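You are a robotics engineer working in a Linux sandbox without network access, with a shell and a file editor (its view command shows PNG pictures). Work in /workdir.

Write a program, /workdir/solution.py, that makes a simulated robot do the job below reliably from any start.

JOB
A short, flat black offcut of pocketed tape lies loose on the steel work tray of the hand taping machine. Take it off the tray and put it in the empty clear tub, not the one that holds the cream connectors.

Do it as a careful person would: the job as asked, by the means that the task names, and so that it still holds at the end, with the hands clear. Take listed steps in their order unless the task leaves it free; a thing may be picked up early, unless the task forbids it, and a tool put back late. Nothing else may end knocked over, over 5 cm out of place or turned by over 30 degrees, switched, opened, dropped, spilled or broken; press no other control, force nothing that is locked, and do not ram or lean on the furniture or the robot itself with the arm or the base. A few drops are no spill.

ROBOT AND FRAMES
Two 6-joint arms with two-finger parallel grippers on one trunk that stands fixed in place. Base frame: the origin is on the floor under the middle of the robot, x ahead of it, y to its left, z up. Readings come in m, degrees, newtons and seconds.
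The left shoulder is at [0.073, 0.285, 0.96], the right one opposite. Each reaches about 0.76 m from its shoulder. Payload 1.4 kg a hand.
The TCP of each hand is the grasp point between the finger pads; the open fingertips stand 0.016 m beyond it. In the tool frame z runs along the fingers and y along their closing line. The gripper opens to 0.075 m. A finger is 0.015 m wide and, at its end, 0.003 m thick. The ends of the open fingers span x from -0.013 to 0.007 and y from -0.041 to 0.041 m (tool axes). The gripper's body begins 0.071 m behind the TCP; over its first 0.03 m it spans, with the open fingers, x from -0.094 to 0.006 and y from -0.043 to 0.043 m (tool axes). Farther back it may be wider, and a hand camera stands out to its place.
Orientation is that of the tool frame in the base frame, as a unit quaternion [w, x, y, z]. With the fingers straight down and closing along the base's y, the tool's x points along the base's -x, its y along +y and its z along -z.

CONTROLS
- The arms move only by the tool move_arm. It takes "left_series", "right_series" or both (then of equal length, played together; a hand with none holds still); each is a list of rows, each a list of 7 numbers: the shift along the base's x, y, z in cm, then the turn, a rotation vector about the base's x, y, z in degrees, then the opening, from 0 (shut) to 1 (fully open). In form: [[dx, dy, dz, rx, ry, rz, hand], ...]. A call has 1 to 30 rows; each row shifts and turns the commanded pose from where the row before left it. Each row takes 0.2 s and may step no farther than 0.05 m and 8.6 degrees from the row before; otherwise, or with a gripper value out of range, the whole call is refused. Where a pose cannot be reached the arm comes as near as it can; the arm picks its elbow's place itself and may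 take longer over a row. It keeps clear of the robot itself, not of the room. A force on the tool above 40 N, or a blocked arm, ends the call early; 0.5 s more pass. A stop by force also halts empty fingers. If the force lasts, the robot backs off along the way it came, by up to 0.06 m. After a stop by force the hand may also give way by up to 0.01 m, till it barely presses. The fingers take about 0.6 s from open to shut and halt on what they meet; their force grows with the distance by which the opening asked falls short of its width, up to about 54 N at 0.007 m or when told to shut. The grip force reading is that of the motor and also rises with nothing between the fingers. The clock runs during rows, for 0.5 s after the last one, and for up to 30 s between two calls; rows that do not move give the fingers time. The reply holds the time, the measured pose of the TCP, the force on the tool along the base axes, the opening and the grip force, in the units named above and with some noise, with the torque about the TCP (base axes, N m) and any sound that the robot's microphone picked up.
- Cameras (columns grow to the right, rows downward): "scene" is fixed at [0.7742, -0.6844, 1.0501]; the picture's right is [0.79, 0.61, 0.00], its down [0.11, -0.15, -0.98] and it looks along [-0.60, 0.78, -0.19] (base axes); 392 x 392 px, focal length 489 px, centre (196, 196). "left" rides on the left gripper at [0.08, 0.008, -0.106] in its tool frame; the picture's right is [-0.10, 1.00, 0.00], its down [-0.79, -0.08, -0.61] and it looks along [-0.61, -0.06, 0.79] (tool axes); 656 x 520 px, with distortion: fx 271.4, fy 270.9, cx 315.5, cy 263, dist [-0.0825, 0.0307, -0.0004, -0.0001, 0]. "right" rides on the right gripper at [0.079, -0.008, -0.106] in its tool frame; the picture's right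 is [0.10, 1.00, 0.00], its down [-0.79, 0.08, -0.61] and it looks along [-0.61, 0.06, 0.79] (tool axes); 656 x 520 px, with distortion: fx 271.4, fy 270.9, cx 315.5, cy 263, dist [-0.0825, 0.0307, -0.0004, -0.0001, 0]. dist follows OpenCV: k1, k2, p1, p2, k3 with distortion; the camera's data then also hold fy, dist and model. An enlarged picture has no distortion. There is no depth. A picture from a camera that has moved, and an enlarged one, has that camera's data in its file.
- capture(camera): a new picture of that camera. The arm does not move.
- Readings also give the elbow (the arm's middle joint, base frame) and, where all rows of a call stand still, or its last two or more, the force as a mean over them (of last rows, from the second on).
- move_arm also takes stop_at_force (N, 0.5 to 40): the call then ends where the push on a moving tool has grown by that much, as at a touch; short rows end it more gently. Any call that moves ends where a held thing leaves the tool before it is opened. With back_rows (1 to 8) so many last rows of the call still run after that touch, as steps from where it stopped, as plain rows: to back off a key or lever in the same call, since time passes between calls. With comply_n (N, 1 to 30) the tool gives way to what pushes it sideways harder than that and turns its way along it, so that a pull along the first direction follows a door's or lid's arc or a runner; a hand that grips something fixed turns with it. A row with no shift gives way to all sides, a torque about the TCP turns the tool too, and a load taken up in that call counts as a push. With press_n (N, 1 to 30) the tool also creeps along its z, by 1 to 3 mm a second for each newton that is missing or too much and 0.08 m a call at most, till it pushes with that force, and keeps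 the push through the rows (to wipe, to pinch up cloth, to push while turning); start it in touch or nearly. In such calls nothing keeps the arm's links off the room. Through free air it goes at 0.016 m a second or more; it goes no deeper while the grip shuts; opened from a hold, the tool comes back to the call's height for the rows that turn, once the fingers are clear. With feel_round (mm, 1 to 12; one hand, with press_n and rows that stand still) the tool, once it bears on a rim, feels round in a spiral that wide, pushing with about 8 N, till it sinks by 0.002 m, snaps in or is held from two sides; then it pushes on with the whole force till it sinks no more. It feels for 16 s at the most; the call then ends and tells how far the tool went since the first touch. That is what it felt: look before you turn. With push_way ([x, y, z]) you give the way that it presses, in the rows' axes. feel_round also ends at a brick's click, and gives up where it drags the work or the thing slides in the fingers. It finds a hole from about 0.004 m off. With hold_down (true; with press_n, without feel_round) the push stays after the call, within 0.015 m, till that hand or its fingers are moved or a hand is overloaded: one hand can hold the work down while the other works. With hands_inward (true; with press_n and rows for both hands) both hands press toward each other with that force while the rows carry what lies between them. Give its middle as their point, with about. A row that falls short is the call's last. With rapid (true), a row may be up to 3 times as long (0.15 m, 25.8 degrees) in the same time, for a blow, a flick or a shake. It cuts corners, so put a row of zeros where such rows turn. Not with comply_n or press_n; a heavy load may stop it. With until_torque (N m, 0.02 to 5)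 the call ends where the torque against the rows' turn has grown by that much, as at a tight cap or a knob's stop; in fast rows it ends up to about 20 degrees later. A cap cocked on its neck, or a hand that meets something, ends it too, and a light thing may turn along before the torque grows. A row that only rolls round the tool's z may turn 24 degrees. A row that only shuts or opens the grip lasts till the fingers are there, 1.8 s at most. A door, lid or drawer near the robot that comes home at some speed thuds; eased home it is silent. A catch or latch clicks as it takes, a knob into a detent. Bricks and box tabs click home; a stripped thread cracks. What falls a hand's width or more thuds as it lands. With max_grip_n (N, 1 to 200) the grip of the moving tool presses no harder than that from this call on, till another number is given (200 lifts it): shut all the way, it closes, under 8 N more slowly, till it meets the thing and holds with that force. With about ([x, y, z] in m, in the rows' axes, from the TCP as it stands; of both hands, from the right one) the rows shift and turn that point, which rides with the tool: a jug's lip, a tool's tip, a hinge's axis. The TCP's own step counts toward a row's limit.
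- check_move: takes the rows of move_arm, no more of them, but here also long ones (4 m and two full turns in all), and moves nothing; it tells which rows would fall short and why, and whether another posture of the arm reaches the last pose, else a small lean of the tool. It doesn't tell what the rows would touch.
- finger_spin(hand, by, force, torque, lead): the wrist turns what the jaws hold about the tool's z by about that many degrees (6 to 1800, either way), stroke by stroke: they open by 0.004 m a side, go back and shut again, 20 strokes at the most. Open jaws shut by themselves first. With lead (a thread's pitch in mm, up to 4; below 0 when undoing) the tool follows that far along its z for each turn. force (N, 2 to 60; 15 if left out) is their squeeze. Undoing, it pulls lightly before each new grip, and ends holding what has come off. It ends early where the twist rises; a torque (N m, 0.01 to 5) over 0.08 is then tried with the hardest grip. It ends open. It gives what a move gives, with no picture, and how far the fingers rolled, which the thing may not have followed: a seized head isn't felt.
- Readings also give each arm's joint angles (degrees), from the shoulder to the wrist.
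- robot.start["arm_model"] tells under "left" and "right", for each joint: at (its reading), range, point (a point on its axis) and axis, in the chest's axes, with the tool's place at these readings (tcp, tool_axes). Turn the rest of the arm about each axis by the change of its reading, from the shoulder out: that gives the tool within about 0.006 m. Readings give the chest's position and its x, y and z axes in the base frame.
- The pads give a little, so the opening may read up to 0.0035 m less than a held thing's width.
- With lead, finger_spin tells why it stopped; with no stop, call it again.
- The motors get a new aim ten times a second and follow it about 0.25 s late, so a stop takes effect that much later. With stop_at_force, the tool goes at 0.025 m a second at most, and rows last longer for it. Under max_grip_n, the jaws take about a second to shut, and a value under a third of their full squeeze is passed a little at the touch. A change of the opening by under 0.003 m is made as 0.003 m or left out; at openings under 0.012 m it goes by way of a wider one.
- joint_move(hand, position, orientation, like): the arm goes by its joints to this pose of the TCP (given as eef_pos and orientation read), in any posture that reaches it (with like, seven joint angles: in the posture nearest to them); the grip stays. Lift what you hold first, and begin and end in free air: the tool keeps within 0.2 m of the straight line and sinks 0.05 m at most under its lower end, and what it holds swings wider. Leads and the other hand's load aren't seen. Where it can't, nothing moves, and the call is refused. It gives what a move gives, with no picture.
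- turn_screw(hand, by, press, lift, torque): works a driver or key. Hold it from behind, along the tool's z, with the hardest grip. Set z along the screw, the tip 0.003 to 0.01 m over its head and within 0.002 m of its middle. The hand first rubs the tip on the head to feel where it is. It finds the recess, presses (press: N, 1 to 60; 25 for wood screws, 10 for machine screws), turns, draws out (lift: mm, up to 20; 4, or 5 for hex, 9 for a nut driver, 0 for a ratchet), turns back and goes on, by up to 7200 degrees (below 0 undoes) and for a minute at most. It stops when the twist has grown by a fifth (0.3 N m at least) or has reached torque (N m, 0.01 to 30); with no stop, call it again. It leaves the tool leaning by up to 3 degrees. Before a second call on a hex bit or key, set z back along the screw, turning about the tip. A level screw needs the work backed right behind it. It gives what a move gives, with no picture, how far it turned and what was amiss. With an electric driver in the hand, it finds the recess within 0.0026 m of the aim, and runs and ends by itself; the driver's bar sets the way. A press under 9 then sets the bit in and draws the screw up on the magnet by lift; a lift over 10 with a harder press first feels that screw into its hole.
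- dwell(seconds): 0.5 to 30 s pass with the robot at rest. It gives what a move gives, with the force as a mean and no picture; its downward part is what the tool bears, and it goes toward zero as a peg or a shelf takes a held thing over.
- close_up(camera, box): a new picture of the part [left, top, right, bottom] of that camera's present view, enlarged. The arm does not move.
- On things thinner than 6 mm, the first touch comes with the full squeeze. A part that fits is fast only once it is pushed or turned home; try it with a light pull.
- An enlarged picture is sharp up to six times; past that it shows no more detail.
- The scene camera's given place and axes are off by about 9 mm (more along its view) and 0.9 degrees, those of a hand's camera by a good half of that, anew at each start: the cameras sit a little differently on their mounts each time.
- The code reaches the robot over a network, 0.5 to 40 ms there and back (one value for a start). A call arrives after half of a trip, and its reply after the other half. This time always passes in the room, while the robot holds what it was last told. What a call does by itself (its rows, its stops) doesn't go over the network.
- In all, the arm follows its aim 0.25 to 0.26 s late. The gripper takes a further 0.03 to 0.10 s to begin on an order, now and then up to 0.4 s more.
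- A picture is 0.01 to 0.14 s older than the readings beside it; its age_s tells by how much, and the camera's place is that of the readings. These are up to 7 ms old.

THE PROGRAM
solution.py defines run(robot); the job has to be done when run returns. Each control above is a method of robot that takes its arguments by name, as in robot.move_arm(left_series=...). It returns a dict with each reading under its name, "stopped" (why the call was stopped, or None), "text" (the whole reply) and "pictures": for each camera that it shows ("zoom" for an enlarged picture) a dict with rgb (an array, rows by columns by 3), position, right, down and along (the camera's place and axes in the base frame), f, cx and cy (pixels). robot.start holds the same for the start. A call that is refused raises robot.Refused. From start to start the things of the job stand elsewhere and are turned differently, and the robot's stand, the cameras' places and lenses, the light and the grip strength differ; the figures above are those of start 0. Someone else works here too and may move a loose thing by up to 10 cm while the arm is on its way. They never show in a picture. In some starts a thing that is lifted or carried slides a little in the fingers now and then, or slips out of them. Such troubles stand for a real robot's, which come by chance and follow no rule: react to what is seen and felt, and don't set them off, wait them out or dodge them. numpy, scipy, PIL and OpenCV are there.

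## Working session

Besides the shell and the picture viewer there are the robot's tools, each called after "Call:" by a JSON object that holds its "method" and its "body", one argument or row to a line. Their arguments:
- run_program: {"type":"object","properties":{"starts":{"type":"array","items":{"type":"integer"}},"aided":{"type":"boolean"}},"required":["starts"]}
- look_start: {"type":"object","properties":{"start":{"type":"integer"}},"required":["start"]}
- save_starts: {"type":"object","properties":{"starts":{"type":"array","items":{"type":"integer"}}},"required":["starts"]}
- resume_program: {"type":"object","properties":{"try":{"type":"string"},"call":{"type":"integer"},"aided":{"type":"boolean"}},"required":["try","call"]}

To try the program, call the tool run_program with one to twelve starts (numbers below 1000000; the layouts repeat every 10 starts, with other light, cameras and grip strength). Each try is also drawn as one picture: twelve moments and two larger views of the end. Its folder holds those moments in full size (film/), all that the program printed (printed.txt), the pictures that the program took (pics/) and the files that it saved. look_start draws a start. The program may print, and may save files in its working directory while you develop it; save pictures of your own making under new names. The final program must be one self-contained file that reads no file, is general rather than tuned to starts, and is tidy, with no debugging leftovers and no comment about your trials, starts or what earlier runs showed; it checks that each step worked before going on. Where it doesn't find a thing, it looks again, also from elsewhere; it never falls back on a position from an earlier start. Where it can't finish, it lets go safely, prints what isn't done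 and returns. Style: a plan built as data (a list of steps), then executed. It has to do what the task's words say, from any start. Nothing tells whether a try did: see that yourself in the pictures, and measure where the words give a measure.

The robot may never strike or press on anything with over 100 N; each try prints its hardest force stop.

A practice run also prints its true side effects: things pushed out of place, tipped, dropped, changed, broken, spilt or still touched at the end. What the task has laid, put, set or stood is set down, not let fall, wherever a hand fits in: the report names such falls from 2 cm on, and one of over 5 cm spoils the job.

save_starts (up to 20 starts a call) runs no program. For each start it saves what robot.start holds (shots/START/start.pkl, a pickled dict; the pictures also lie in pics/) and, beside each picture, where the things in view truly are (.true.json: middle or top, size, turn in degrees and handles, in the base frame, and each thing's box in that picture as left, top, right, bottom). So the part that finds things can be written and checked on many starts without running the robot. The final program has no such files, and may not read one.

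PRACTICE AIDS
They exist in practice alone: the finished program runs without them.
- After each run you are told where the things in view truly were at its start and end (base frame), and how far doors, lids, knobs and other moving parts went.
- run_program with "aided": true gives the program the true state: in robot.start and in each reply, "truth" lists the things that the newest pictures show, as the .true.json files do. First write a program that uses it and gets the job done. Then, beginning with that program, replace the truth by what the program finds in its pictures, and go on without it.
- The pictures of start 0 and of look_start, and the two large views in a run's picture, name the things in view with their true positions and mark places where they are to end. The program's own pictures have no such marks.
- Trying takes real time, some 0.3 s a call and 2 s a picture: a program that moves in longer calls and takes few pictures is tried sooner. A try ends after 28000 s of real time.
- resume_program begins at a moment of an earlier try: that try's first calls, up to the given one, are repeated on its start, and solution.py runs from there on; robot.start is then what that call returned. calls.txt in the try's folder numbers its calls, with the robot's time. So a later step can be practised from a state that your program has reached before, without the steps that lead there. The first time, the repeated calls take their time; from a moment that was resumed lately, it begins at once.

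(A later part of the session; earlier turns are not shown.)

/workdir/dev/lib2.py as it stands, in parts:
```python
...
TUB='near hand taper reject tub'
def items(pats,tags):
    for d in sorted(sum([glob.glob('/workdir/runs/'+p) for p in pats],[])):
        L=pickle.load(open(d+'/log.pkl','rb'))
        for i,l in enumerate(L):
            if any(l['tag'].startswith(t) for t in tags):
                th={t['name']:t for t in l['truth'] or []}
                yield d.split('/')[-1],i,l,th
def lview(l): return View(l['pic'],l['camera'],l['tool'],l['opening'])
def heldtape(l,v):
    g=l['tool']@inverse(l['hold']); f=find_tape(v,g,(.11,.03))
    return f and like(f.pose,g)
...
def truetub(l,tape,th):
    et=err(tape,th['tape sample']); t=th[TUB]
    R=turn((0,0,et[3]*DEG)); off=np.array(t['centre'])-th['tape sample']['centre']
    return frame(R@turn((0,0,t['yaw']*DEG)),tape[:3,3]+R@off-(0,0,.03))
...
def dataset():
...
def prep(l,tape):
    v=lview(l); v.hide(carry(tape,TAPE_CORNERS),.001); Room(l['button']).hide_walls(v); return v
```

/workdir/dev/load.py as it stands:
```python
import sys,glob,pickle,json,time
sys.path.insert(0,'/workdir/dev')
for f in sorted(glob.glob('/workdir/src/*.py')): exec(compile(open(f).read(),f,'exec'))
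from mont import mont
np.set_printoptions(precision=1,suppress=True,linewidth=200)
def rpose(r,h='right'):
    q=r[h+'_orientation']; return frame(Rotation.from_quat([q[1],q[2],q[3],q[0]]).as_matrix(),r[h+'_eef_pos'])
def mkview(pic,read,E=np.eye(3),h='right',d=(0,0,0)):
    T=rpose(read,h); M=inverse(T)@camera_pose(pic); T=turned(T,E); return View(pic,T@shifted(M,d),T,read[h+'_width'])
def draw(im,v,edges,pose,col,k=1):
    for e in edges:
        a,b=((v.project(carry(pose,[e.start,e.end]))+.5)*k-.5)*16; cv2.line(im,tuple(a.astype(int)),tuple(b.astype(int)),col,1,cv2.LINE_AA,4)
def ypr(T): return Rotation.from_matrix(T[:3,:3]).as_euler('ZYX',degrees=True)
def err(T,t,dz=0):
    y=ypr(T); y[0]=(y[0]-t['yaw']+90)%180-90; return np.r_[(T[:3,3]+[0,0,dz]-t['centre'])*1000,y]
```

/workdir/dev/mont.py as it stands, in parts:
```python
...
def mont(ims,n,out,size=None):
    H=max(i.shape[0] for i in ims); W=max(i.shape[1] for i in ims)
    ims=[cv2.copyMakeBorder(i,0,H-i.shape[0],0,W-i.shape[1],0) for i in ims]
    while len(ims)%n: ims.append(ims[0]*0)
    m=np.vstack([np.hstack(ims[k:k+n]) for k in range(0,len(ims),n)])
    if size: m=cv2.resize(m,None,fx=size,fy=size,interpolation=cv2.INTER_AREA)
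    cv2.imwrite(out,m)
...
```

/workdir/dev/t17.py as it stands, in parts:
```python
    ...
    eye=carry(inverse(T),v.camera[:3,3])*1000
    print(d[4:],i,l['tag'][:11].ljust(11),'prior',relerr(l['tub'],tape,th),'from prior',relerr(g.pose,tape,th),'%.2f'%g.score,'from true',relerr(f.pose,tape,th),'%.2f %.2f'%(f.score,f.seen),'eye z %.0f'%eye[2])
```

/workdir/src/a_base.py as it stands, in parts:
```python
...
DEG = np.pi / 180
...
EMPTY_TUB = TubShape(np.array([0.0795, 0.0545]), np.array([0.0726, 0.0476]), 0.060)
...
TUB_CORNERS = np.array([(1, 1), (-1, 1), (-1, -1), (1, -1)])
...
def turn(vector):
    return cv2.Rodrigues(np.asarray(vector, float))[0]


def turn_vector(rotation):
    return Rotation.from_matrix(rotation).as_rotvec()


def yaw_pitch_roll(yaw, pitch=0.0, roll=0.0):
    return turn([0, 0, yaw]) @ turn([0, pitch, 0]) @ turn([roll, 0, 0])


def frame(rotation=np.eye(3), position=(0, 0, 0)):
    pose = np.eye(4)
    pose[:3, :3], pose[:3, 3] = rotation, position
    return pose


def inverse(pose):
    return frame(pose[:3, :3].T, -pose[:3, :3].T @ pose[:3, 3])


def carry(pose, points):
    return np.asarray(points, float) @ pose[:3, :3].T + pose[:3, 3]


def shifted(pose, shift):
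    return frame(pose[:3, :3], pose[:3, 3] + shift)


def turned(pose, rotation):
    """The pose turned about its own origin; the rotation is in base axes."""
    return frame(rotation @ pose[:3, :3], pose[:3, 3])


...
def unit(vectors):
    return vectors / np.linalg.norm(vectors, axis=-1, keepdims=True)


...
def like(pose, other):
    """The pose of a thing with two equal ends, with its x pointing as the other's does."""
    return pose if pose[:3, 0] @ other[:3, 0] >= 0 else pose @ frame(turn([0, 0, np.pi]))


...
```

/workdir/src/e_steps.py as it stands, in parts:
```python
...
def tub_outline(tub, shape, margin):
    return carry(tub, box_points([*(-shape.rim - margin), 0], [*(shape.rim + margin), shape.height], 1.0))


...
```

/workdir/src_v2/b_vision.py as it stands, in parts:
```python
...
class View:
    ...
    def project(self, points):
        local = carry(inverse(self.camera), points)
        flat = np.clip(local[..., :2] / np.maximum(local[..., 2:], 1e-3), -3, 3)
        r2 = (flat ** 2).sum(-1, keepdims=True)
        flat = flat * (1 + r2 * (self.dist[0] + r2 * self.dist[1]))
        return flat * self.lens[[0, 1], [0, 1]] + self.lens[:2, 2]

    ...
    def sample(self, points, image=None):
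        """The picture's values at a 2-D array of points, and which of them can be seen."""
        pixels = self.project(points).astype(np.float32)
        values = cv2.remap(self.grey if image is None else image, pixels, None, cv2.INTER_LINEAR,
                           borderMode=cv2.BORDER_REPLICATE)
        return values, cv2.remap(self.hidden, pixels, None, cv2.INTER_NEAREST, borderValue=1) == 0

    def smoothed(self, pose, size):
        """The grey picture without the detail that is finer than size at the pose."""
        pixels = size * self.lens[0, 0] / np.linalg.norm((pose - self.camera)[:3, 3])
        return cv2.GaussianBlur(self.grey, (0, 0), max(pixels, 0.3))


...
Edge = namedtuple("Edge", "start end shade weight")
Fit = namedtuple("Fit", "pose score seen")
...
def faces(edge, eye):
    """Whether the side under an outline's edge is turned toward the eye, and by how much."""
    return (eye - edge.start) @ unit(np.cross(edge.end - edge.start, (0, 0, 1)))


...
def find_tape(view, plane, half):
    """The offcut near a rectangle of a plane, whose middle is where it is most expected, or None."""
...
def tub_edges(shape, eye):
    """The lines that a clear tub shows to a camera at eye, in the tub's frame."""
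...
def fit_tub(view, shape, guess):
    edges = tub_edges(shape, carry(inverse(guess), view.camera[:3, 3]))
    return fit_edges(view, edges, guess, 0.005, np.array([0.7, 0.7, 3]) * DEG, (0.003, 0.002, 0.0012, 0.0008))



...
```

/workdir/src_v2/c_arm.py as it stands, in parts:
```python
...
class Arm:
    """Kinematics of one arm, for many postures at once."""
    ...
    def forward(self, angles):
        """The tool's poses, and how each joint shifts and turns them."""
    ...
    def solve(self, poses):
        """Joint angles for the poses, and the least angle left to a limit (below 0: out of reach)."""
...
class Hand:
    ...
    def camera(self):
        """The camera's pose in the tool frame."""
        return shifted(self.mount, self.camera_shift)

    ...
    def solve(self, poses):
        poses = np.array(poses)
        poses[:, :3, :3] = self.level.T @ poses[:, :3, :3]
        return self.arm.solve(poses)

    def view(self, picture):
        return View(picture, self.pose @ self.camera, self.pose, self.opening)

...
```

View /workdir/t.png

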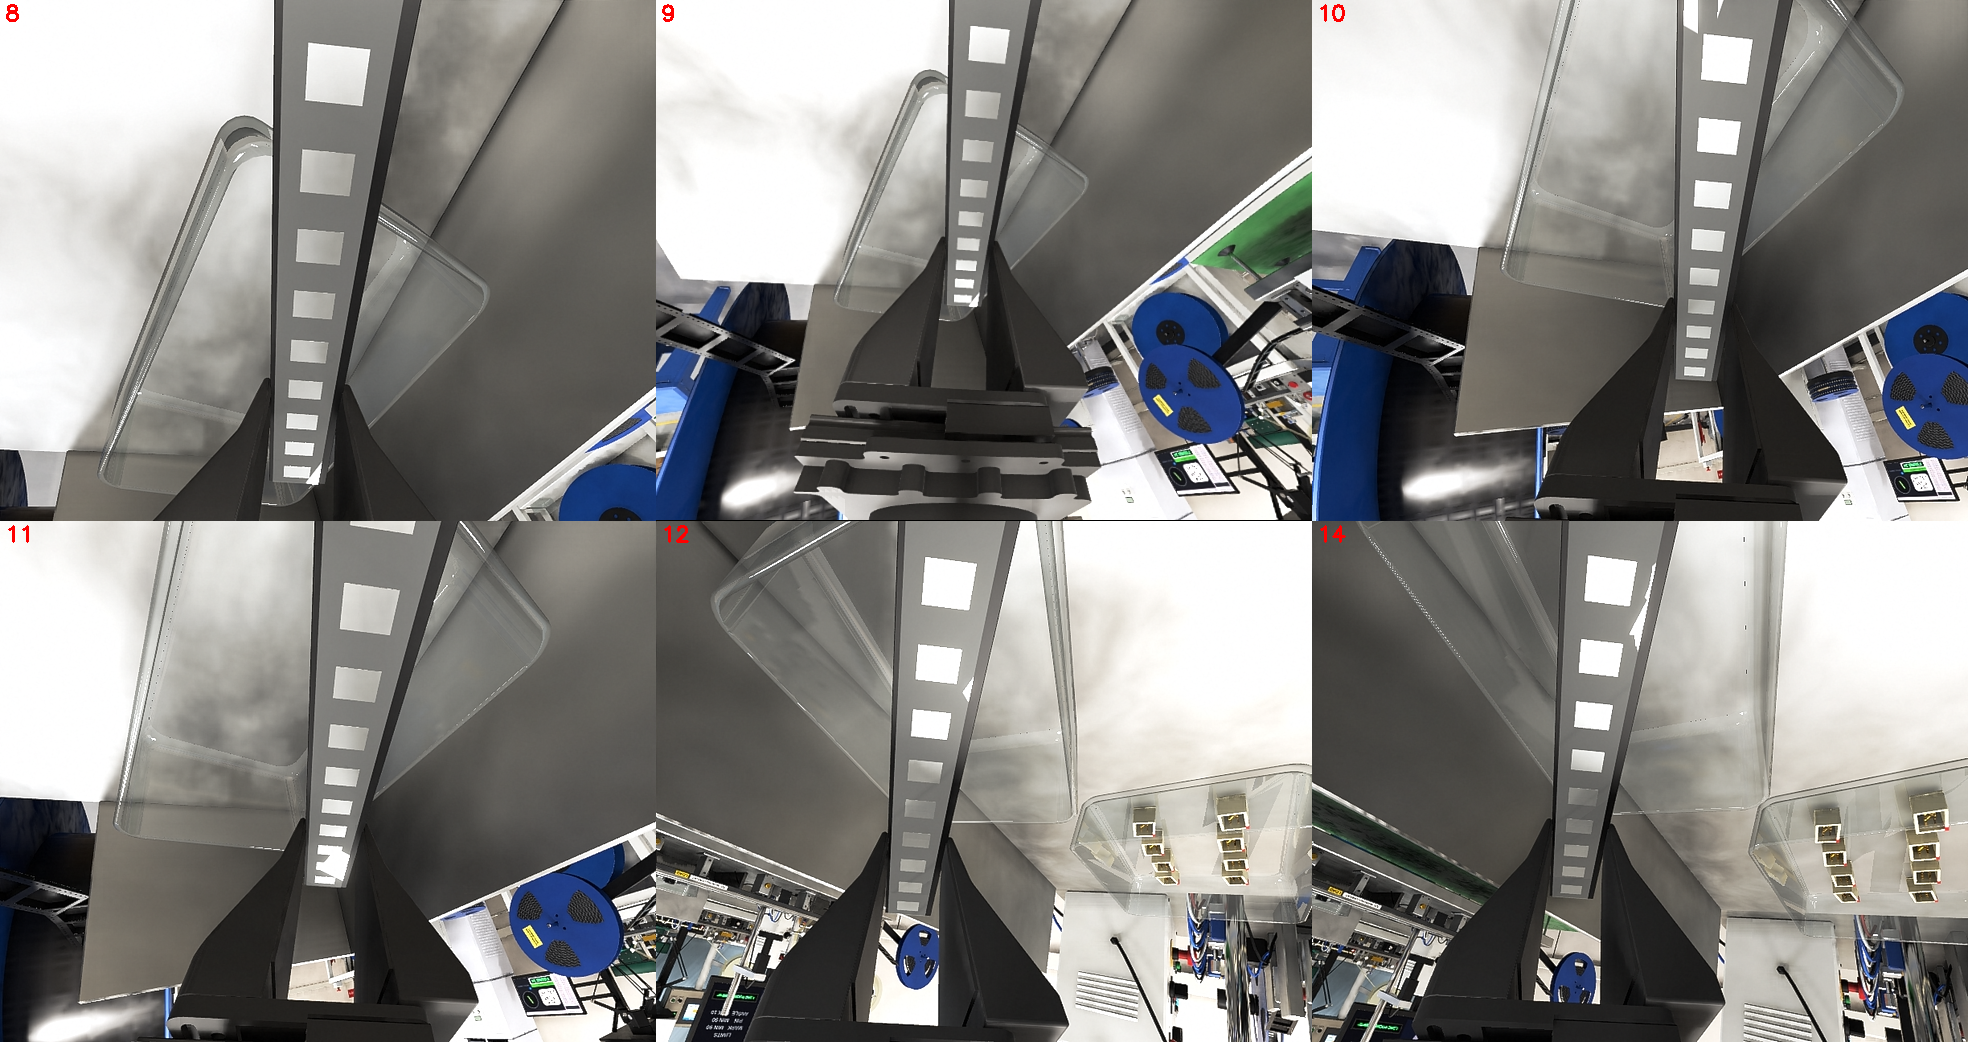

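```bash
cd /workdir && cat > dev/t18.py <<'E'
exec(open('/workdir/dev/lib2.py').read())
for d,i,l,th in items(['011*45','011*42'],['lift','carry','extra a','lower','seat']):
    v=lview(l); tape=heldtape(l,v); r=l['read']
    print(d[-2:],i,l['tag'][:11].ljust(11),'err',err(tape,th['tape sample'])[:4],'tilt %.1f %d'%(np.arccos(tape[2,2])/DEG,th['tape sample'].get('tilt',0)),'pos',np.array(r['right_eef_pos'])*1000,'F',r['right_force'],r['right_ft_torque'],np.delete(r['right_joint angles'],2))
E
python3 dev/t18.py
```

```text
42 7 lift the of err [0.7 7.6 3.2 0. ] tilt 0.4 0 pos [464.  -47.6 838.8] F [0.1, 0.1, -2.7] [0.0, -0.03, 0.01] [ 30.8  48.   67.9  62.  101.4  95.7]
42 8 carry it to err [-0.1 10.3 12.4 -0.3] tilt 28.5 28 pos [550.   58.1 880. ] F [-10.9, -10.2, -0.4] [0.05, 0.03, -0.04] [ 39.7  57.7  47.5  46.9 117.4  86.1]
42 10 extra above err [ 2.8  7.8 11.5 -0.4] tilt 28.5 28 pos [602.5   6.6 883.7] F [0.2, 1.1, 0.7] [-0.05, 0.02, -0.05] [ 31.7  60.5  41.8  45.8 112.7  77.7]
42 11 lower       err [ 1.1 11.2 13.  -0.8] tilt 27.7 27 pos [594.2   8.4 841.5] F [6.0, 3.3, -1.1] [-0.04, 0.05, 0.07] [ 32.4  60.5  51.1  37.7 113.   77.9]
42 12 seat it und err [ 0.  10.6 10.9 -0.2] tilt 27.9 28 pos [585.9  16.5 802.8] F [-6.4, -4.1, 0.2] [0.01, -0.03, -0.03] [ 33.5  61.6  58.2  29.2 113.4  79.2]
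45 7 lift the of err [-0.2  9.4  2.  -0. ] tilt 0.2 0 pos [473.  -51.4 832.1] F [0.9, 1.1, -1.8] [0.02, -0.04, 0.02] [ 31.2  49.9  66.1  53.2  80.4 -42.7]
45 8 carry it to err [ 1.6  2.9  6.2 -0.3] tilt 15.4 14 pos [575.4 -50.9 839.5] F [0.5, 0.9, 1.1] [-0.01, 0.04, 0.04] [ 24.4  59.7  48.5  56.2 100.1  99.3]
45 10 extra above err [16.5  8.9 26.5 -0.7] tilt 23.5 20 pos [602.8 -83.6 876.6] F [-12.8, -5.3, -0.8] [0.13, -0.09, 0.0] [ 25.   65.3  29.9  68.3 116.   97. ]
45 11 lower       err [1.2 5.9 4.6 0.7] tilt 16.9 15 pos [592.3 -77.9 837.4] F [-4.8, -4.1, -1.3] [0.02, 0.0, -0.04] [ 26.1  64.1  40.8  60.7 116.4  97.7]
45 12 carry it to err [11.  14.5 14.8  1.4] tilt 26.6 26 pos [571.6 -66.7 866.7] F [-4.8, -2.5, 0.9] [-0.02, 0.03, -0.09] [ 24.   42.5  79.1  18.6  82.2 -24.4]
45 14 extra above err [3.4 4.5 6.9 0.8] tilt 20.0 19 pos [598.  -37.9 856.9] F [-12.6, -6.1, -0.6] [0.08, -0.06, -0.01] [ 27.2  60.5  45.4  41.3  88.2 -23.9]
45 15 lower       err [3.3 5.5 8.6 1.3] tilt 20.2 19 pos [597.7 -31.9 832.8] F [5.3, 2.6, -0.9] [-0.04, 0.04, 0.02] [ 27.6  61.5  49.   36.3  88.  -23.8]
45 16 seat it und err [2.2 2.8 5.5 1.2] tilt 25.6 25 pos [594.1 -36.5 805.3] F [-2.9, -2.2, 5.2] [0.06, 0.11, -0.01] [ 27.4  59.3  60.5  24.9  88.  -23.9]
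45 17 carry it to err [-0.1  7.   6.5  0.3] tilt 26.5 26 pos [572.3 -39.5 858.5] F [-0.3, -0.7, -0.8] [0.03, 0.02, 0.07] [ 30.   58.3  47.5  57.  114.9  97.4]
45 19 extra above err [2.  2.8 6.8 0.1] tilt 25.1 24 pos [583.2 -96.  873.5] F [6.6, 3.0, -0.3] [-0.04, 0.04, -0.07] [ 23.1  51.3  57.4  52.  110.8  94.2]
45 20 lower       err [-0.2  5.   5.5 -0. ] tilt 24.8 24 pos [577.4 -89.9 835.1] F [-0.6, -0.8, 2.0] [0.01, 0.06, 0.06] [ 23.8  52.1  64.6  43.9 110.4  94.3]
45 21 seat it und err [0.2 4.7 5.1 0.7] tilt 24.5 24 pos [572.6 -81.3 794.3] F [1.6, 2.2, 1.3] [-0.09, 0.13, -0.02] [ 25.1  55.   69.   37.  111.2  96.1]
```

View /workdir/runs/011_start45/film.png

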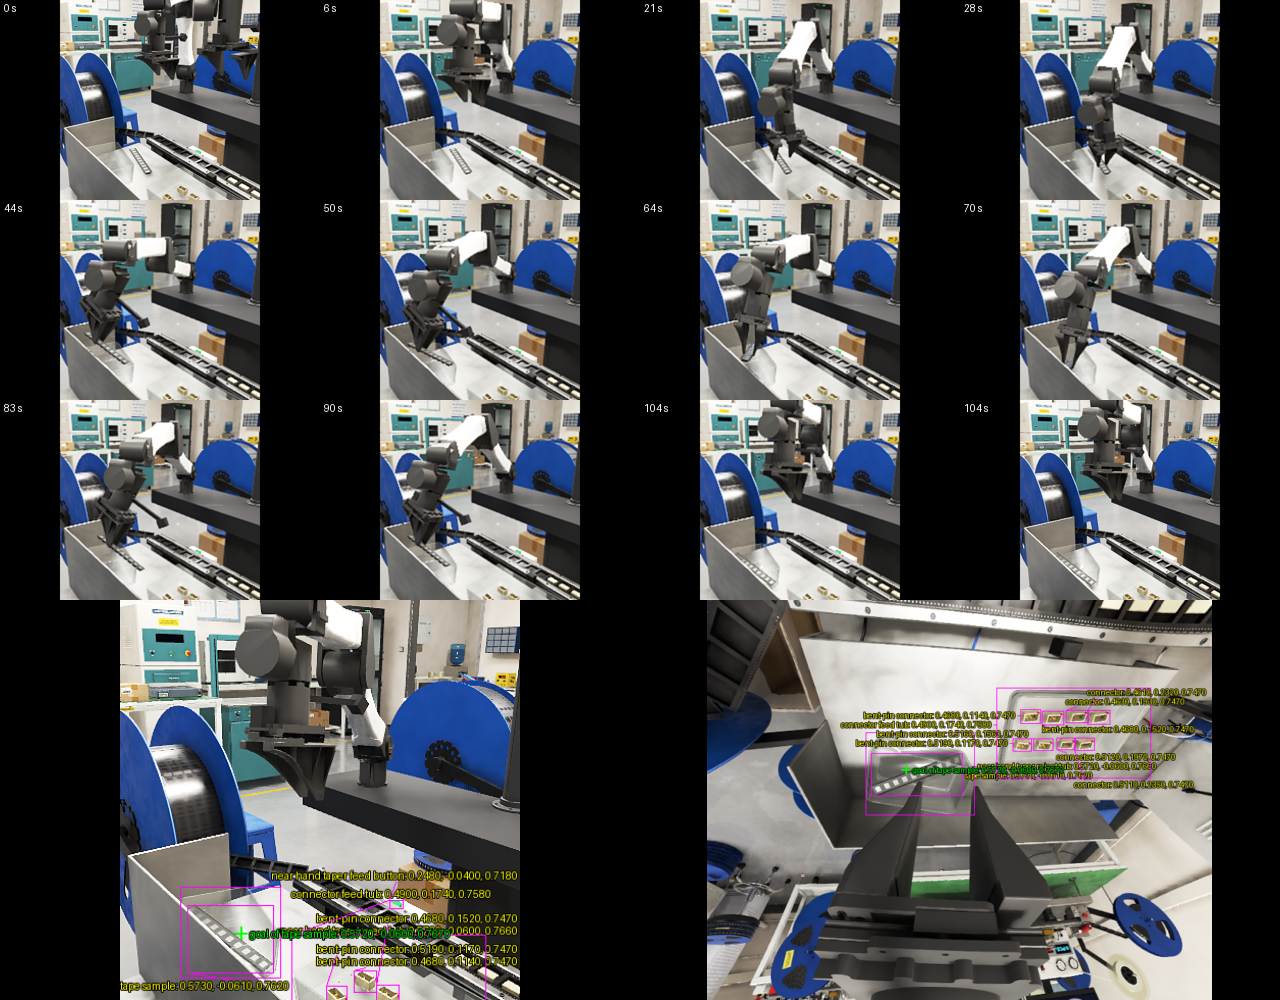

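```bash
cd /workdir && cat > dev/t19.py <<'E'
exec(open('/workdir/dev/lib2.py').read())
np.set_printoptions(precision=2)
def series(d):
    st=pickle.load(open('shots/%s/start.pkl'%d[-1],'rb')); arm=Arm(st,'right')
    M=[m for m in pickle.load(open(d+'/mv.pkl','rb')) if 'right_series' in m[0]]
    C=None; out=[]
    for k,r,tag in M:
        T=rpose(r)
        if C is None: C=T; q0=arm.solve(T[None])[0][0]; continue
        for row in k['right_series']:
            C=shifted(turned(C,turn(np.array(row[3:6])*DEG)),np.array(row[:3])/100)
        (qc,q),_=arm.solve(np.array([C,T])); J=arm.forward(q[None])[1][0]
        tau=J.T@np.r_[r['right_force'],r['right_ft_torque']]
        out.append(((qc-q)/DEG,tau,(q-q0)/DEG,tag)); q0=q
    return out
if __name__=='__main__':
  for d in sorted(glob.glob('runs/011*')):
    o=series(d); e=np.array([x[0] for x in o]); t=np.array([x[1] for x in o])
    P=[np.polyfit(t[:,j],e[:,j],1) for j in range(6)]
    print(d[-2:],'deg/Nm',np.array([p[0] for p in P]),'resid',np.array([np.std(e[:,j]-np.polyval(P[j],t[:,j])) for j in range(6)]),'tau lo',np.percentile(t,8,axis=0),'hi',np.percentile(t,92,axis=0))
  for x in series('runs/011_start43')[-17:]: print(x[3][:8],'e',x[0][:4],'tau',x[1][:4],'dq',x[2][:4])
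E
python3 dev/t19.py
```

```text
41 deg/Nm [-0.25 -0.63 -0.38  0.01 -0.48  0.52] resid [0.19 0.63 0.56 0.75 0.28 0.16] tau lo [-0.39 -2.22 -1.69 -1.26 -0.26 -0.11] hi [0.47 1.1  1.11 0.93 0.24 0.08]
42 deg/Nm [-0.23 -0.44 -0.13 -0.03  0.49  0.23] resid [0.15 0.91 0.65 0.77 0.33 0.24] tau lo [-0.43 -1.4  -1.97 -1.69 -0.16 -0.22] hi [0.41 1.1  1.26 1.05 0.16 0.27]
43 deg/Nm [-0.18 -0.77 -0.32 -0.37 -0.46 -1.18] resid [0.12 0.63 0.61 0.78 0.28 0.27] tau lo [-0.37 -1.53 -1.42 -1.2  -0.11 -0.1 ] hi [0.36 1.23 1.05 1.3  0.17 0.13]
44 deg/Nm [-0.29 -0.65 -0.04 -0.11  0.46 -0.34] resid [0.14 0.66 0.43 0.75 0.31 0.27] tau lo [-0.35 -2.95 -1.47 -0.71 -0.18 -0.14] hi [0.56 1.14 1.5  1.25 0.14 0.24]
45 deg/Nm [-0.35 -0.03 -0.43  0.21  1.26 -0.15] resid [0.28 1.28 1.51 1.23 0.54 0.3 ] tau lo [-0.54 -1.62 -1.93 -1.65 -0.17 -0.32] hi [0.54 1.67 2.79 2.76 0.15 0.27]
48 deg/Nm [-0.2  -0.61 -0.25 -0.11 -0.22 -0.5 ] resid [0.17 1.03 1.63 1.55 0.34 0.23] tau lo [-0.64 -1.5  -1.83 -1.67 -0.29 -0.34] hi [0.86 0.44 0.6  1.02 0.33 0.22]
grip the e [-0.    1.22  1.36 -2.16] tau [-0.02 -2.03  0.38  1.12] dq [-0.05  0.42 -0.55 -0.67]
lift the e [ 0.05 -1.38 -0.77  1.01] tau [-0.37  0.89  0.5   0.04] dq [-0.06 -6.69 -2.95 10.  ]
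lift the e [ 0.02 -1.98  0.34  0.14] tau [-0.31  0.87  0.45 -0.04] dq [ 0.12 -0.24 -3.75  3.97]
carry it e [-0.15 -0.05  0.47 -0.95] tau [0.51 0.08 1.06 0.95] dq [ -6.65   0.01  -3.23 -14.87]
extra ab e [-0.14  0.22 -0.34 -0.04] tau [-0.57  0.73  1.65  1.48] dq [  4.71  14.18 -23.87   7.19]
lower e [-0.21 -0.53  1.99 -1.01] tau [ 0.26 -1.15 -1.17 -0.75] dq [-0.22  1.18 -2.35  1.8 ]
lower e [-0.2  -1.63  0.76 -0.41] tau [ 0.15 -0.06 -1.28 -1.21] dq [-0.26 -0.65 12.33 -9.97]
lower e [-0.09 -2.    0.35 -0.18] tau [0.37 1.44 0.89 0.27] dq [-0.07 -0.56 -0.47  0.2 ]
lower e [ 0.05 -1.83  0.2  -0.03] tau [0.12 1.24 0.56 0.03] dq [ 0.07 -0.56 -0.22  0.05]
seat it  e [-0.23 -1.39  1.2  -0.52] tau [ 0.08 -0.75 -1.57 -1.15] dq [-0.05 -0.36  3.73 -3.64]
seat it  e [-0.16 -0.    0.19  0.34] tau [ 0.13 -0.86 -0.9  -0.46] dq [-0.26 -0.18  3.69 -3.72]
seat it  e [-0.17  0.12  0.7  -0.06] tau [ 0.46 -0.05  0.91  0.84] dq [ 0.04  1.16  0.48 -0.91]
seat it  e [-0.23  0.52  0.98 -0.36] tau [ 0.26 -1.54 -0.65  0.02] dq [-0.03  0.44 -0.02 -0.88]
release  e [-0.16  0.5   0.96 -0.34] tau [ 0.3  -1.2  -0.75 -0.25] dq [-0.07  0.02  0.01 -0.02]
release  e [-0.19 -1.51 -0.62  0.9 ] tau [-0.07  1.28  0.78  0.18] dq [ 0.03 -4.94 -5.6  11.28]
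release  e [-0.1  -1.56 -0.49  0.68] tau [-0.06  1.18  0.78  0.25] dq [-0.13 -0.72 -1.02  1.12]
check th e [ 0.23 -1.29  0.61  0.06] tau [-0.21  0.95  0.84  0.42] dq [  4.12  -5.37 -21.34  52.78]
```

```bash
cd /workdir && cat > dev/t20.py <<'E'
exec(open('/workdir/dev/lib2.py').read())
ims=[]
for d,i,l,th,tape in dataset():
    if (d[-2:],i) not in [('45',8),('48',8)]: continue
    v=prep(l,tape); T=truetub(l,tape,th); f=fit_tub(v,EMPTY_TUB,T); print(th[TUB])
    px=v.project(tub_outline(T,EMPTY_TUB,.005)); lo=np.maximum(px.min(0),0).astype(int); hi=px.max(0).astype(int)
    k=2.2
    g=v.grey; h=np.log(g+25); h=h-cv2.GaussianBlur(h,(0,0),25); im=cv2.cvtColor(np.clip(128+h*450,0,255).astype(np.uint8),cv2.COLOR_GRAY2BGR)
    im=cv2.resize(im,None,fx=k,fy=k,interpolation=cv2.INTER_CUBIC)
    for e in tub_edges(EMPTY_TUB,carry(inverse(T),v.camera[:3,3])):
        for p in (e.start,e.end): cv2.circle(im,tuple(((v.project(carry(f.pose,p))+.5)*k).astype(int)),2,(0,0,255) if p[2]>.03 else (0,200,0),-1)
    ims.append(im[int(lo[1]*k):int(hi[1]*k),int(lo[0]*k):int(hi[0]*k)])
mont(ims,2,'t.png')
E
python3 dev/t20.py
```

```text
{'name': 'near hand taper reject tub', 'centre': [0.579, -0.079, 0.766], 'size': [0.16, 0.11, 0.06], 'yaw': -101.0, 'tilt': 0, 'foot_top_z': [0.736, 0.796]}
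{'name': 'near hand taper reject tub', 'centre': [0.575, 0.023, 0.766], 'size': [0.16, 0.11, 0.06], 'yaw': -93.0, 'tilt': 0, 'foot_top_z': [0.736, 0.796]}
```

View /workdir/t.png

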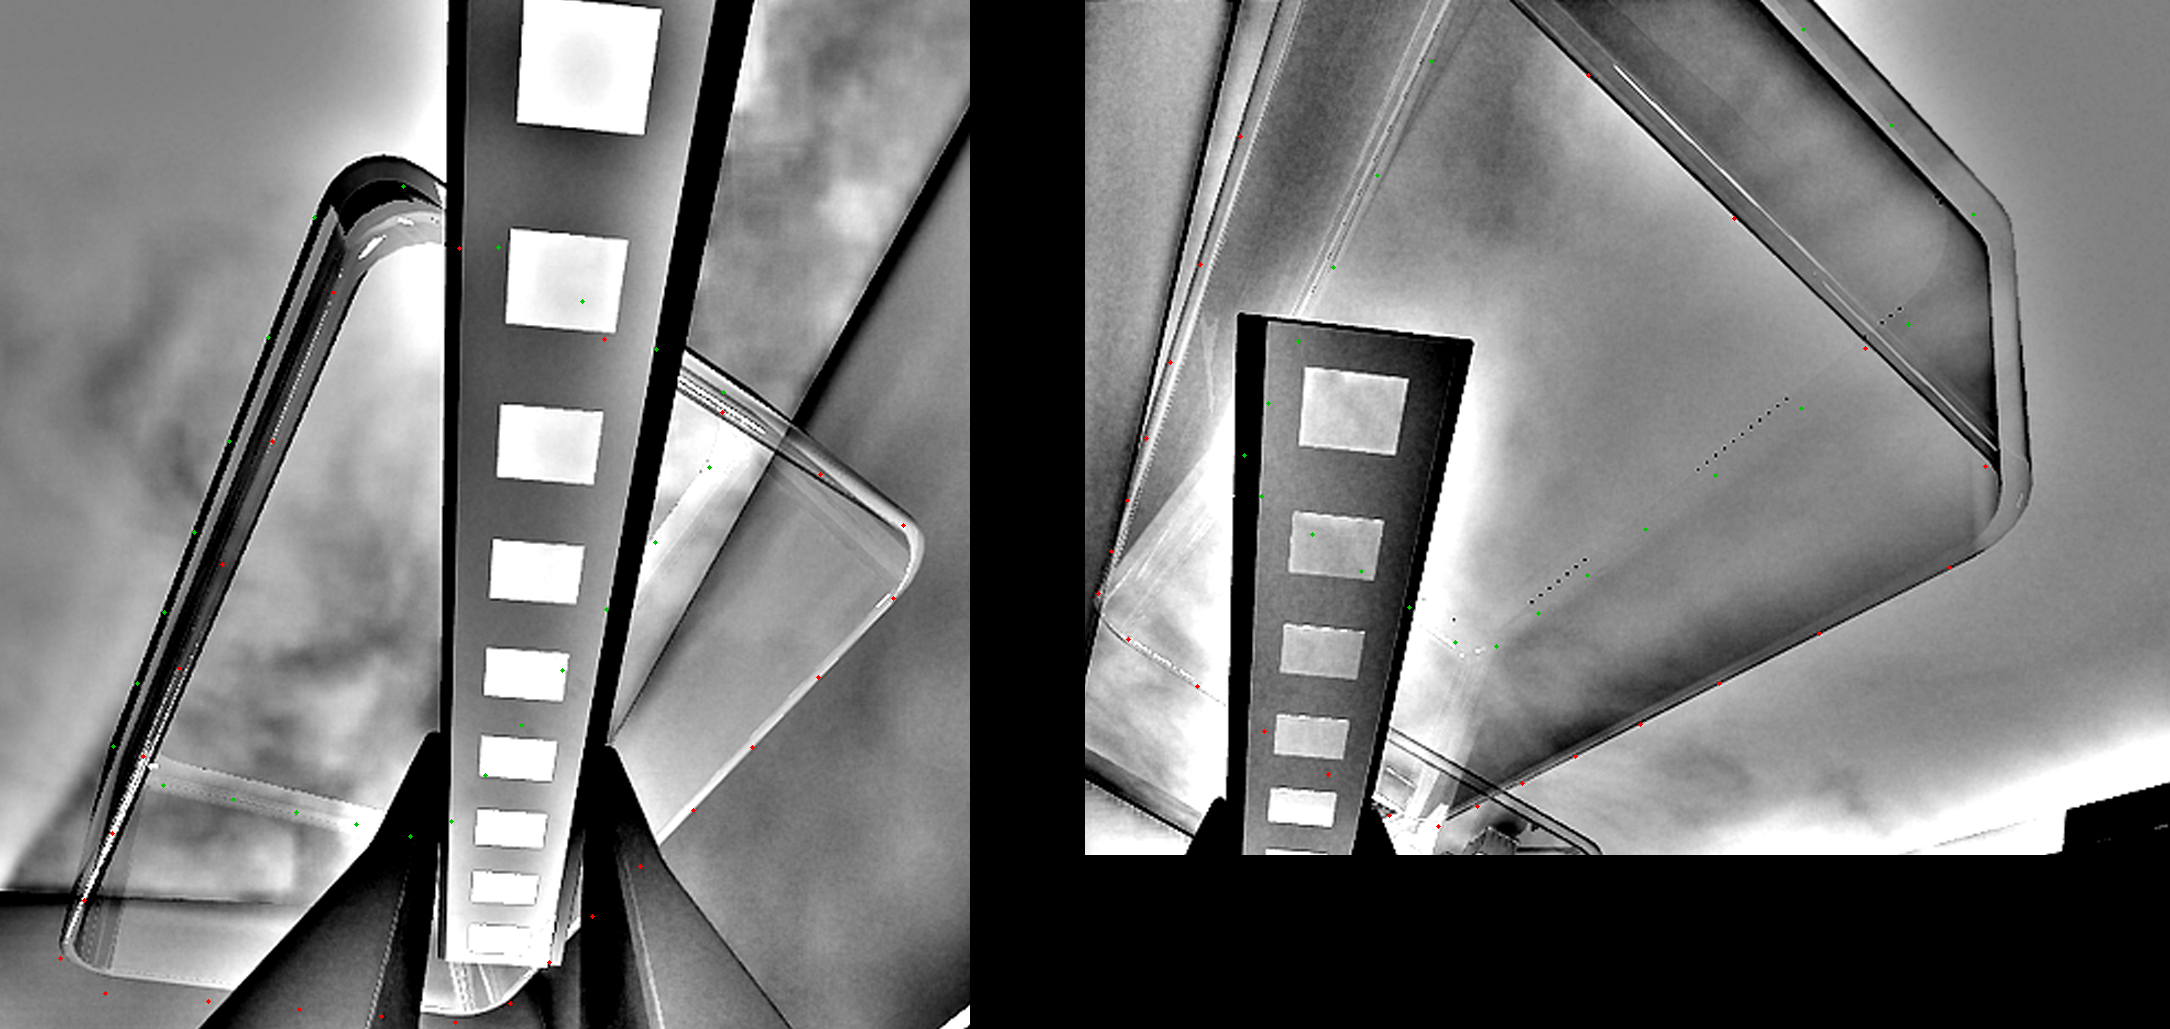

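```bash
cd /workdir && cat > dev/mk3.py <<'E'
exec(open('/workdir/dev/lib2.py').read())
D=[]
for d,i,l,th in items(['009*','01*'],['carry','extra','lower','check']):
    if TUB not in th or 'tape sample' not in th or l['tag']=='extra wide': continue
    v=lview(l)
    if l['tag'].startswith('check'):
        y=ypr(l['tape'])*DEG; g=frame(yaw_pitch_roll(y[0],y[1]),l['tape'][:3,3]); f=find_tape(v,g,(.11,.05)); tape=f and like(f.pose,g)
    else: tape=heldtape(l,v)
    if tape is None: print('no tape',d,i); continue
    if np.abs(err(tape,th['tape sample'])[:3]).max()>14: print('odd',d,i,l['tag'],err(tape,th['tape sample'])); continue
    l={k:x for k,x in l.items() if k not in('truth','read')}
    D.append((d,i,l,th,tape))
pickle.dump(D,open('dev/sight.pkl','wb')); print(len(D))
E
python3 dev/mk3.py
cat > dev/tub2.py <<'E'
exec(open('/workdir/dev/lib2.py').read())
P=dict(rim=np.array([.080,.055]),foot=np.array([.0735,.0485]),rr=.010,rf=.008,wall=.002,kap=.7,near=7,far=20,wi=1.,wf=.0,tilt=1.2,piece=.018,scale=.02,sh=.008,fl=.004,zf=.004,prior=.006)
def ring(half,r,z):
    a=np.arange(3)*np.pi/4
    return np.array([[*(c*(half-r)+r*np.array([np.cos(t+k*np.pi/2),np.sin(t+k*np.pi/2)])),z] for k,c in enumerate(TUB_CORNERS) for t in a])
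def loop(pts,side,w):
    out=[]
    for a,b in zip(pts,np.roll(pts,-1,0)):
        L=np.linalg.norm(b-a); n=int(L/P['piece'])+1; st=np.linspace(a,b,n+1)
        out+=[Edge(p,q,side,w*max(L/n/P['piece'],.5)) for p,q in zip(st,st[1:])]
    return out
def edges2(eye,H=.06):
    pts=np.vstack([ring(P['rim'],P['rr'],H),ring(P['foot'],P['rf'],0)])
    flat=(pts-eye)[:,:2]/(eye[2]-pts[:,2:])
    hull=cv2.convexHull(flat.astype(np.float32),returnPoints=False)[:,0]
    E=loop(pts[hull],-1,1)
    E+=[e for e in loop(ring(P['rim']-P['wall'],P['rr']-P['wall'],H),1,P['wi']) if faces(e,eye)>.004+.09*(eye[2]-H)]
    if P['wf']: E+=[e for e in loop(ring(P['foot']-P['fl'],P['rf']-P['wall'],P['zf']),1,P['wf']) if faces(e,eye)<0]
    return E
def answers2(view,image,edges,pose,offsets):
    start, end = carry(pose, [e.start for e in edges]), carry(pose, [e.end for e in edges])
    middle = (start + end) / 2
    left = unit(np.cross(view.camera[:3, 3] - middle, end - start))
    along = np.linspace(start, end, 12, axis=1)
    points = along[:, :, None] + offsets[:, None] * left[:, None, None]
    values, seen = view.sample(points.reshape(-1, len(offsets), 3), image)
    profile = np.log(values + 25).reshape(points.shape[:3]).mean(1)
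    seen = ndimage.minimum_filter1d(seen.reshape(points.shape[:3]).all(1), 9, axis=1)
    pixel = np.linalg.norm(middle - view.camera[:3, 3], axis=1).mean() / view.lens[0, 0]
    blur = max(0.0005, 0.6 * pixel) / (offsets[1] - offsets[0])
    slope = ndimage.gaussian_filter1d(profile, blur, order=1, mode="nearest") * blur
    bend = ndimage.gaussian_filter1d(profile - profile.mean(1, keepdims=True), blur, order=2, mode="nearest") * blur ** 2
    s=np.hypot(slope,1.5*bend)/P['scale']; a=seen*s/(1+s)
    side=np.array([e.shade for e in edges])[:,None]
    idx=np.clip(np.arange(len(offsets))+side*((P['near']+P['far'])//2),0,len(offsets)-1)
    beyond=np.take_along_axis(ndimage.maximum_filter1d(a,P['far']-P['near'],axis=1),idx,1)
    return np.maximum(a-P['kap']*beyond,0),seen,middle,left
NORMAL=np.random.default_rng(0).standard_normal((1500,6))
def fit2(view,guess,sh=None):
    sh=sh or P['sh']
    spread=np.r_[sh,sh,sh*.7,np.array([P['tilt'],P['tilt'],3])*DEG]
    pose=guess; image=view.smoothed(guess,.0002)
    centre=lambda p: carry(p,(0,0,.06))
    for span,width in ((.02,1),(.012,.35),(.008,.12)):
        edges=edges2(carry(inverse(pose),view.camera[:3,3])); w=np.array([e.weight for e in edges])
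        n=round(span/.00025); offsets=np.arange(-n,n+1)*.00025
        a,seen,middle,left=answers2(view,image,edges,pose,offsets)
        vis=seen[:,n]
        a=np.where(seen,a,.1)
        moves=np.c_[left,np.cross(middle-centre(pose),left)]/.00025
        so_far=np.r_[centre(pose)-centre(guess),turn_vector(pose[:3,:3]@guess[:3,:3].T)]
        steps=NORMAL*spread*width; steps[0]=0
        for k,blur in enumerate((4,3,2,1.5,1,1)):
            b=ndimage.gaussian_filter1d(ndimage.maximum_filter1d(a,int(blur*2*width**.5)|1,axis=1),blur*width**.5,axis=1)
            cells=np.clip(np.rint(steps@moves.T).astype(int)+n,0,2*n)
            sc=b[np.arange(len(w)),cells]@w/max(w@vis,10)-P['prior']*(((steps+so_far)/spread)**2).sum(1)
            top=steps[np.argsort(-sc)[:30]]
            steps=np.repeat(top,50,0)+np.roll(NORMAL,k*7,0)*(np.arange(1500)%50>0)[:,None]*spread*width*.3*.6**k
        st=top[0]; c=centre(pose); R=turn(st[3:])
        pose=frame(R@pose[:3,:3],c+R@(pose[:3,3]-c)+st[:3])
    cells=np.clip(np.rint(st@moves.T).astype(int)+n,0,2*n); r=np.arange(len(w)); ws=w*seen[r,cells]
    return Fit(pose,ws@b[r,cells]/max(ws.sum(),1e-9),ws.sum()/w.sum())
def metric(tub,tape,th,level=True):
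    """tape in fitted tub frame minus truth: along, lateral, z, yaw, lateral at high end (sign as tub error)"""
    t=th[TUB]; T=frame(turn((0,0,t['yaw']*DEG)),np.array(t['centre'])-(0,0,.03)); tub=like(tub,T)
    if not level: tub=frame(turn((0,0,ypr(tub)[0]*DEG)),carry(tub,(0,0,.06))-(0,0,.06))
    rel=inverse(tub)@tape; true=carry(inverse(T),th['tape sample']['centre'])
    d=-(rel[:3,3]-true)*1000; a=unit(rel[:3,0]*(1,1,0)); n=np.cross((0,0,1),a)
    dy=-((ypr(rel)[0]-(th['tape sample']['yaw']-t['yaw'])+90)%180-90)
    return np.array([d@a,d@n,d[2],dy,d@n-dy*DEG*80])
def kind(l): return 'inside' if l['tag'].startswith('lower') else 'check' if l['tag'].startswith('check') else 'above' if l['tag'] in('extra above','extra None') else 'sight'
VIEWS=[(d,i,kind(l),prep(l,tape),truetub(l,tape,th),tape,th) for d,i,l,th,tape in dataset() if not(kind(l)=='inside' and d[:3]<'011')]
def evaluate(fit,show=False,kinds=('sight','above','inside','check')):
    rng=np.random.default_rng(1); R={k:[] for k in kinds}
    for d,i,k,v,T,tape,th in VIEWS:
        g=shifted(turned(T,turn((0,0,rng.normal()*2*DEG))),rng.normal(size=3)*(.005,.005,.003))
        if k not in kinds: continue
        f=fit(v,g); m=metric(f.pose,tape,th); R[k].append(np.r_[m,f.score])
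        if show and (np.abs(m[:3]).max()>show): print(d,i,k,m,'%.2f %.2f'%(f.score,f.seen),ypr(f.pose)[1:])
    return ' | '.join('%s rms%s >4:%d/%d sc %.3f'%(k,np.sqrt((np.array(r)[:,:5]**2).mean(0)),(np.abs(np.array(r)[:,:3]).max(1)>4).sum(),len(r),np.mean(np.array(r)[:,5])) for k,r in R.items())
E
cat > dev/t21.py <<'E'
exec(open('/workdir/dev/tub2.py').read())
t=time.time(); print(evaluate(lambda v,g:fit_tub(v,EMPTY_TUB,g)),time.time()-t)
t=time.time(); print(evaluate(fit2,4),time.time()-t)
E
python3 dev/t21.py
```

```text
odd 009_start25 29 lower one end into the tub [-0.3  5.8 33.6 -0.4 21.3  3.6]
odd 010_start32 23 check that it lies in the tub [-3.4 14.2 10.5 -0.2 14.4 -0.4]
odd 011_start45 10 extra above [ 16.5   8.9  26.5  -0.7  15.3 -18. ]
odd 011_start45 12 carry it to the empty tub [11.  14.5 14.8  1.4 24.1 11.6]
110
sight rms[1.8 2.7 1.6 1.1 2.1] >4:5/48 sc 0.464 | above rms[4.7 2.8 1.6 0.7 3.4] >4:5/15 sc 0.513 | inside rms[3.5 2.  1.2 0.8 2.3] >4:1/8 sc 0.536 | check rms[4.1 1.3 1.8 0.7 1.4] >4:4/16 sc 0.522 1.7057826519012451
009_start27 10 check [3.2 2.6 6.7 1.1 1. ] 0.54 0.67 [-0.9  0.3]
010_start31 24 sight [-1.9  4.5 -0.5  0.3  4.1] 0.55 0.35 [ 1.3 -1.2]
010_start32 20 above [13.8  5.3 -1.5  0.2  5.1] 0.43 0.44 [-0.6 -0.4]
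010_start35 18 check [17.4 -0.6 -3.   0.1 -0.8] 0.61 0.60 [-1.  -1.1]
010_start38 18 sight [3.9 3.4 5.  0.3 3. ] 0.52 0.51 [ 0.8 -1.4]
011_start44 11 inside [-6.2 -4.6  0.4  0.9 -5.8] 0.56 0.64 [0.  0.6]
sight rms[1.5 2.1 1.5 0.4 2.1] >4:2/48 sc 0.600 | above rms[4.1 2.6 0.9 1.  2.8] >4:1/15 sc 0.579 | inside rms[2.7 2.  0.5 0.4 2.6] >4:1/8 sc 0.611 | check rms[4.6 1.  2.  0.7 0.9] >4:2/16 sc 0.606 3.5177056789398193
```

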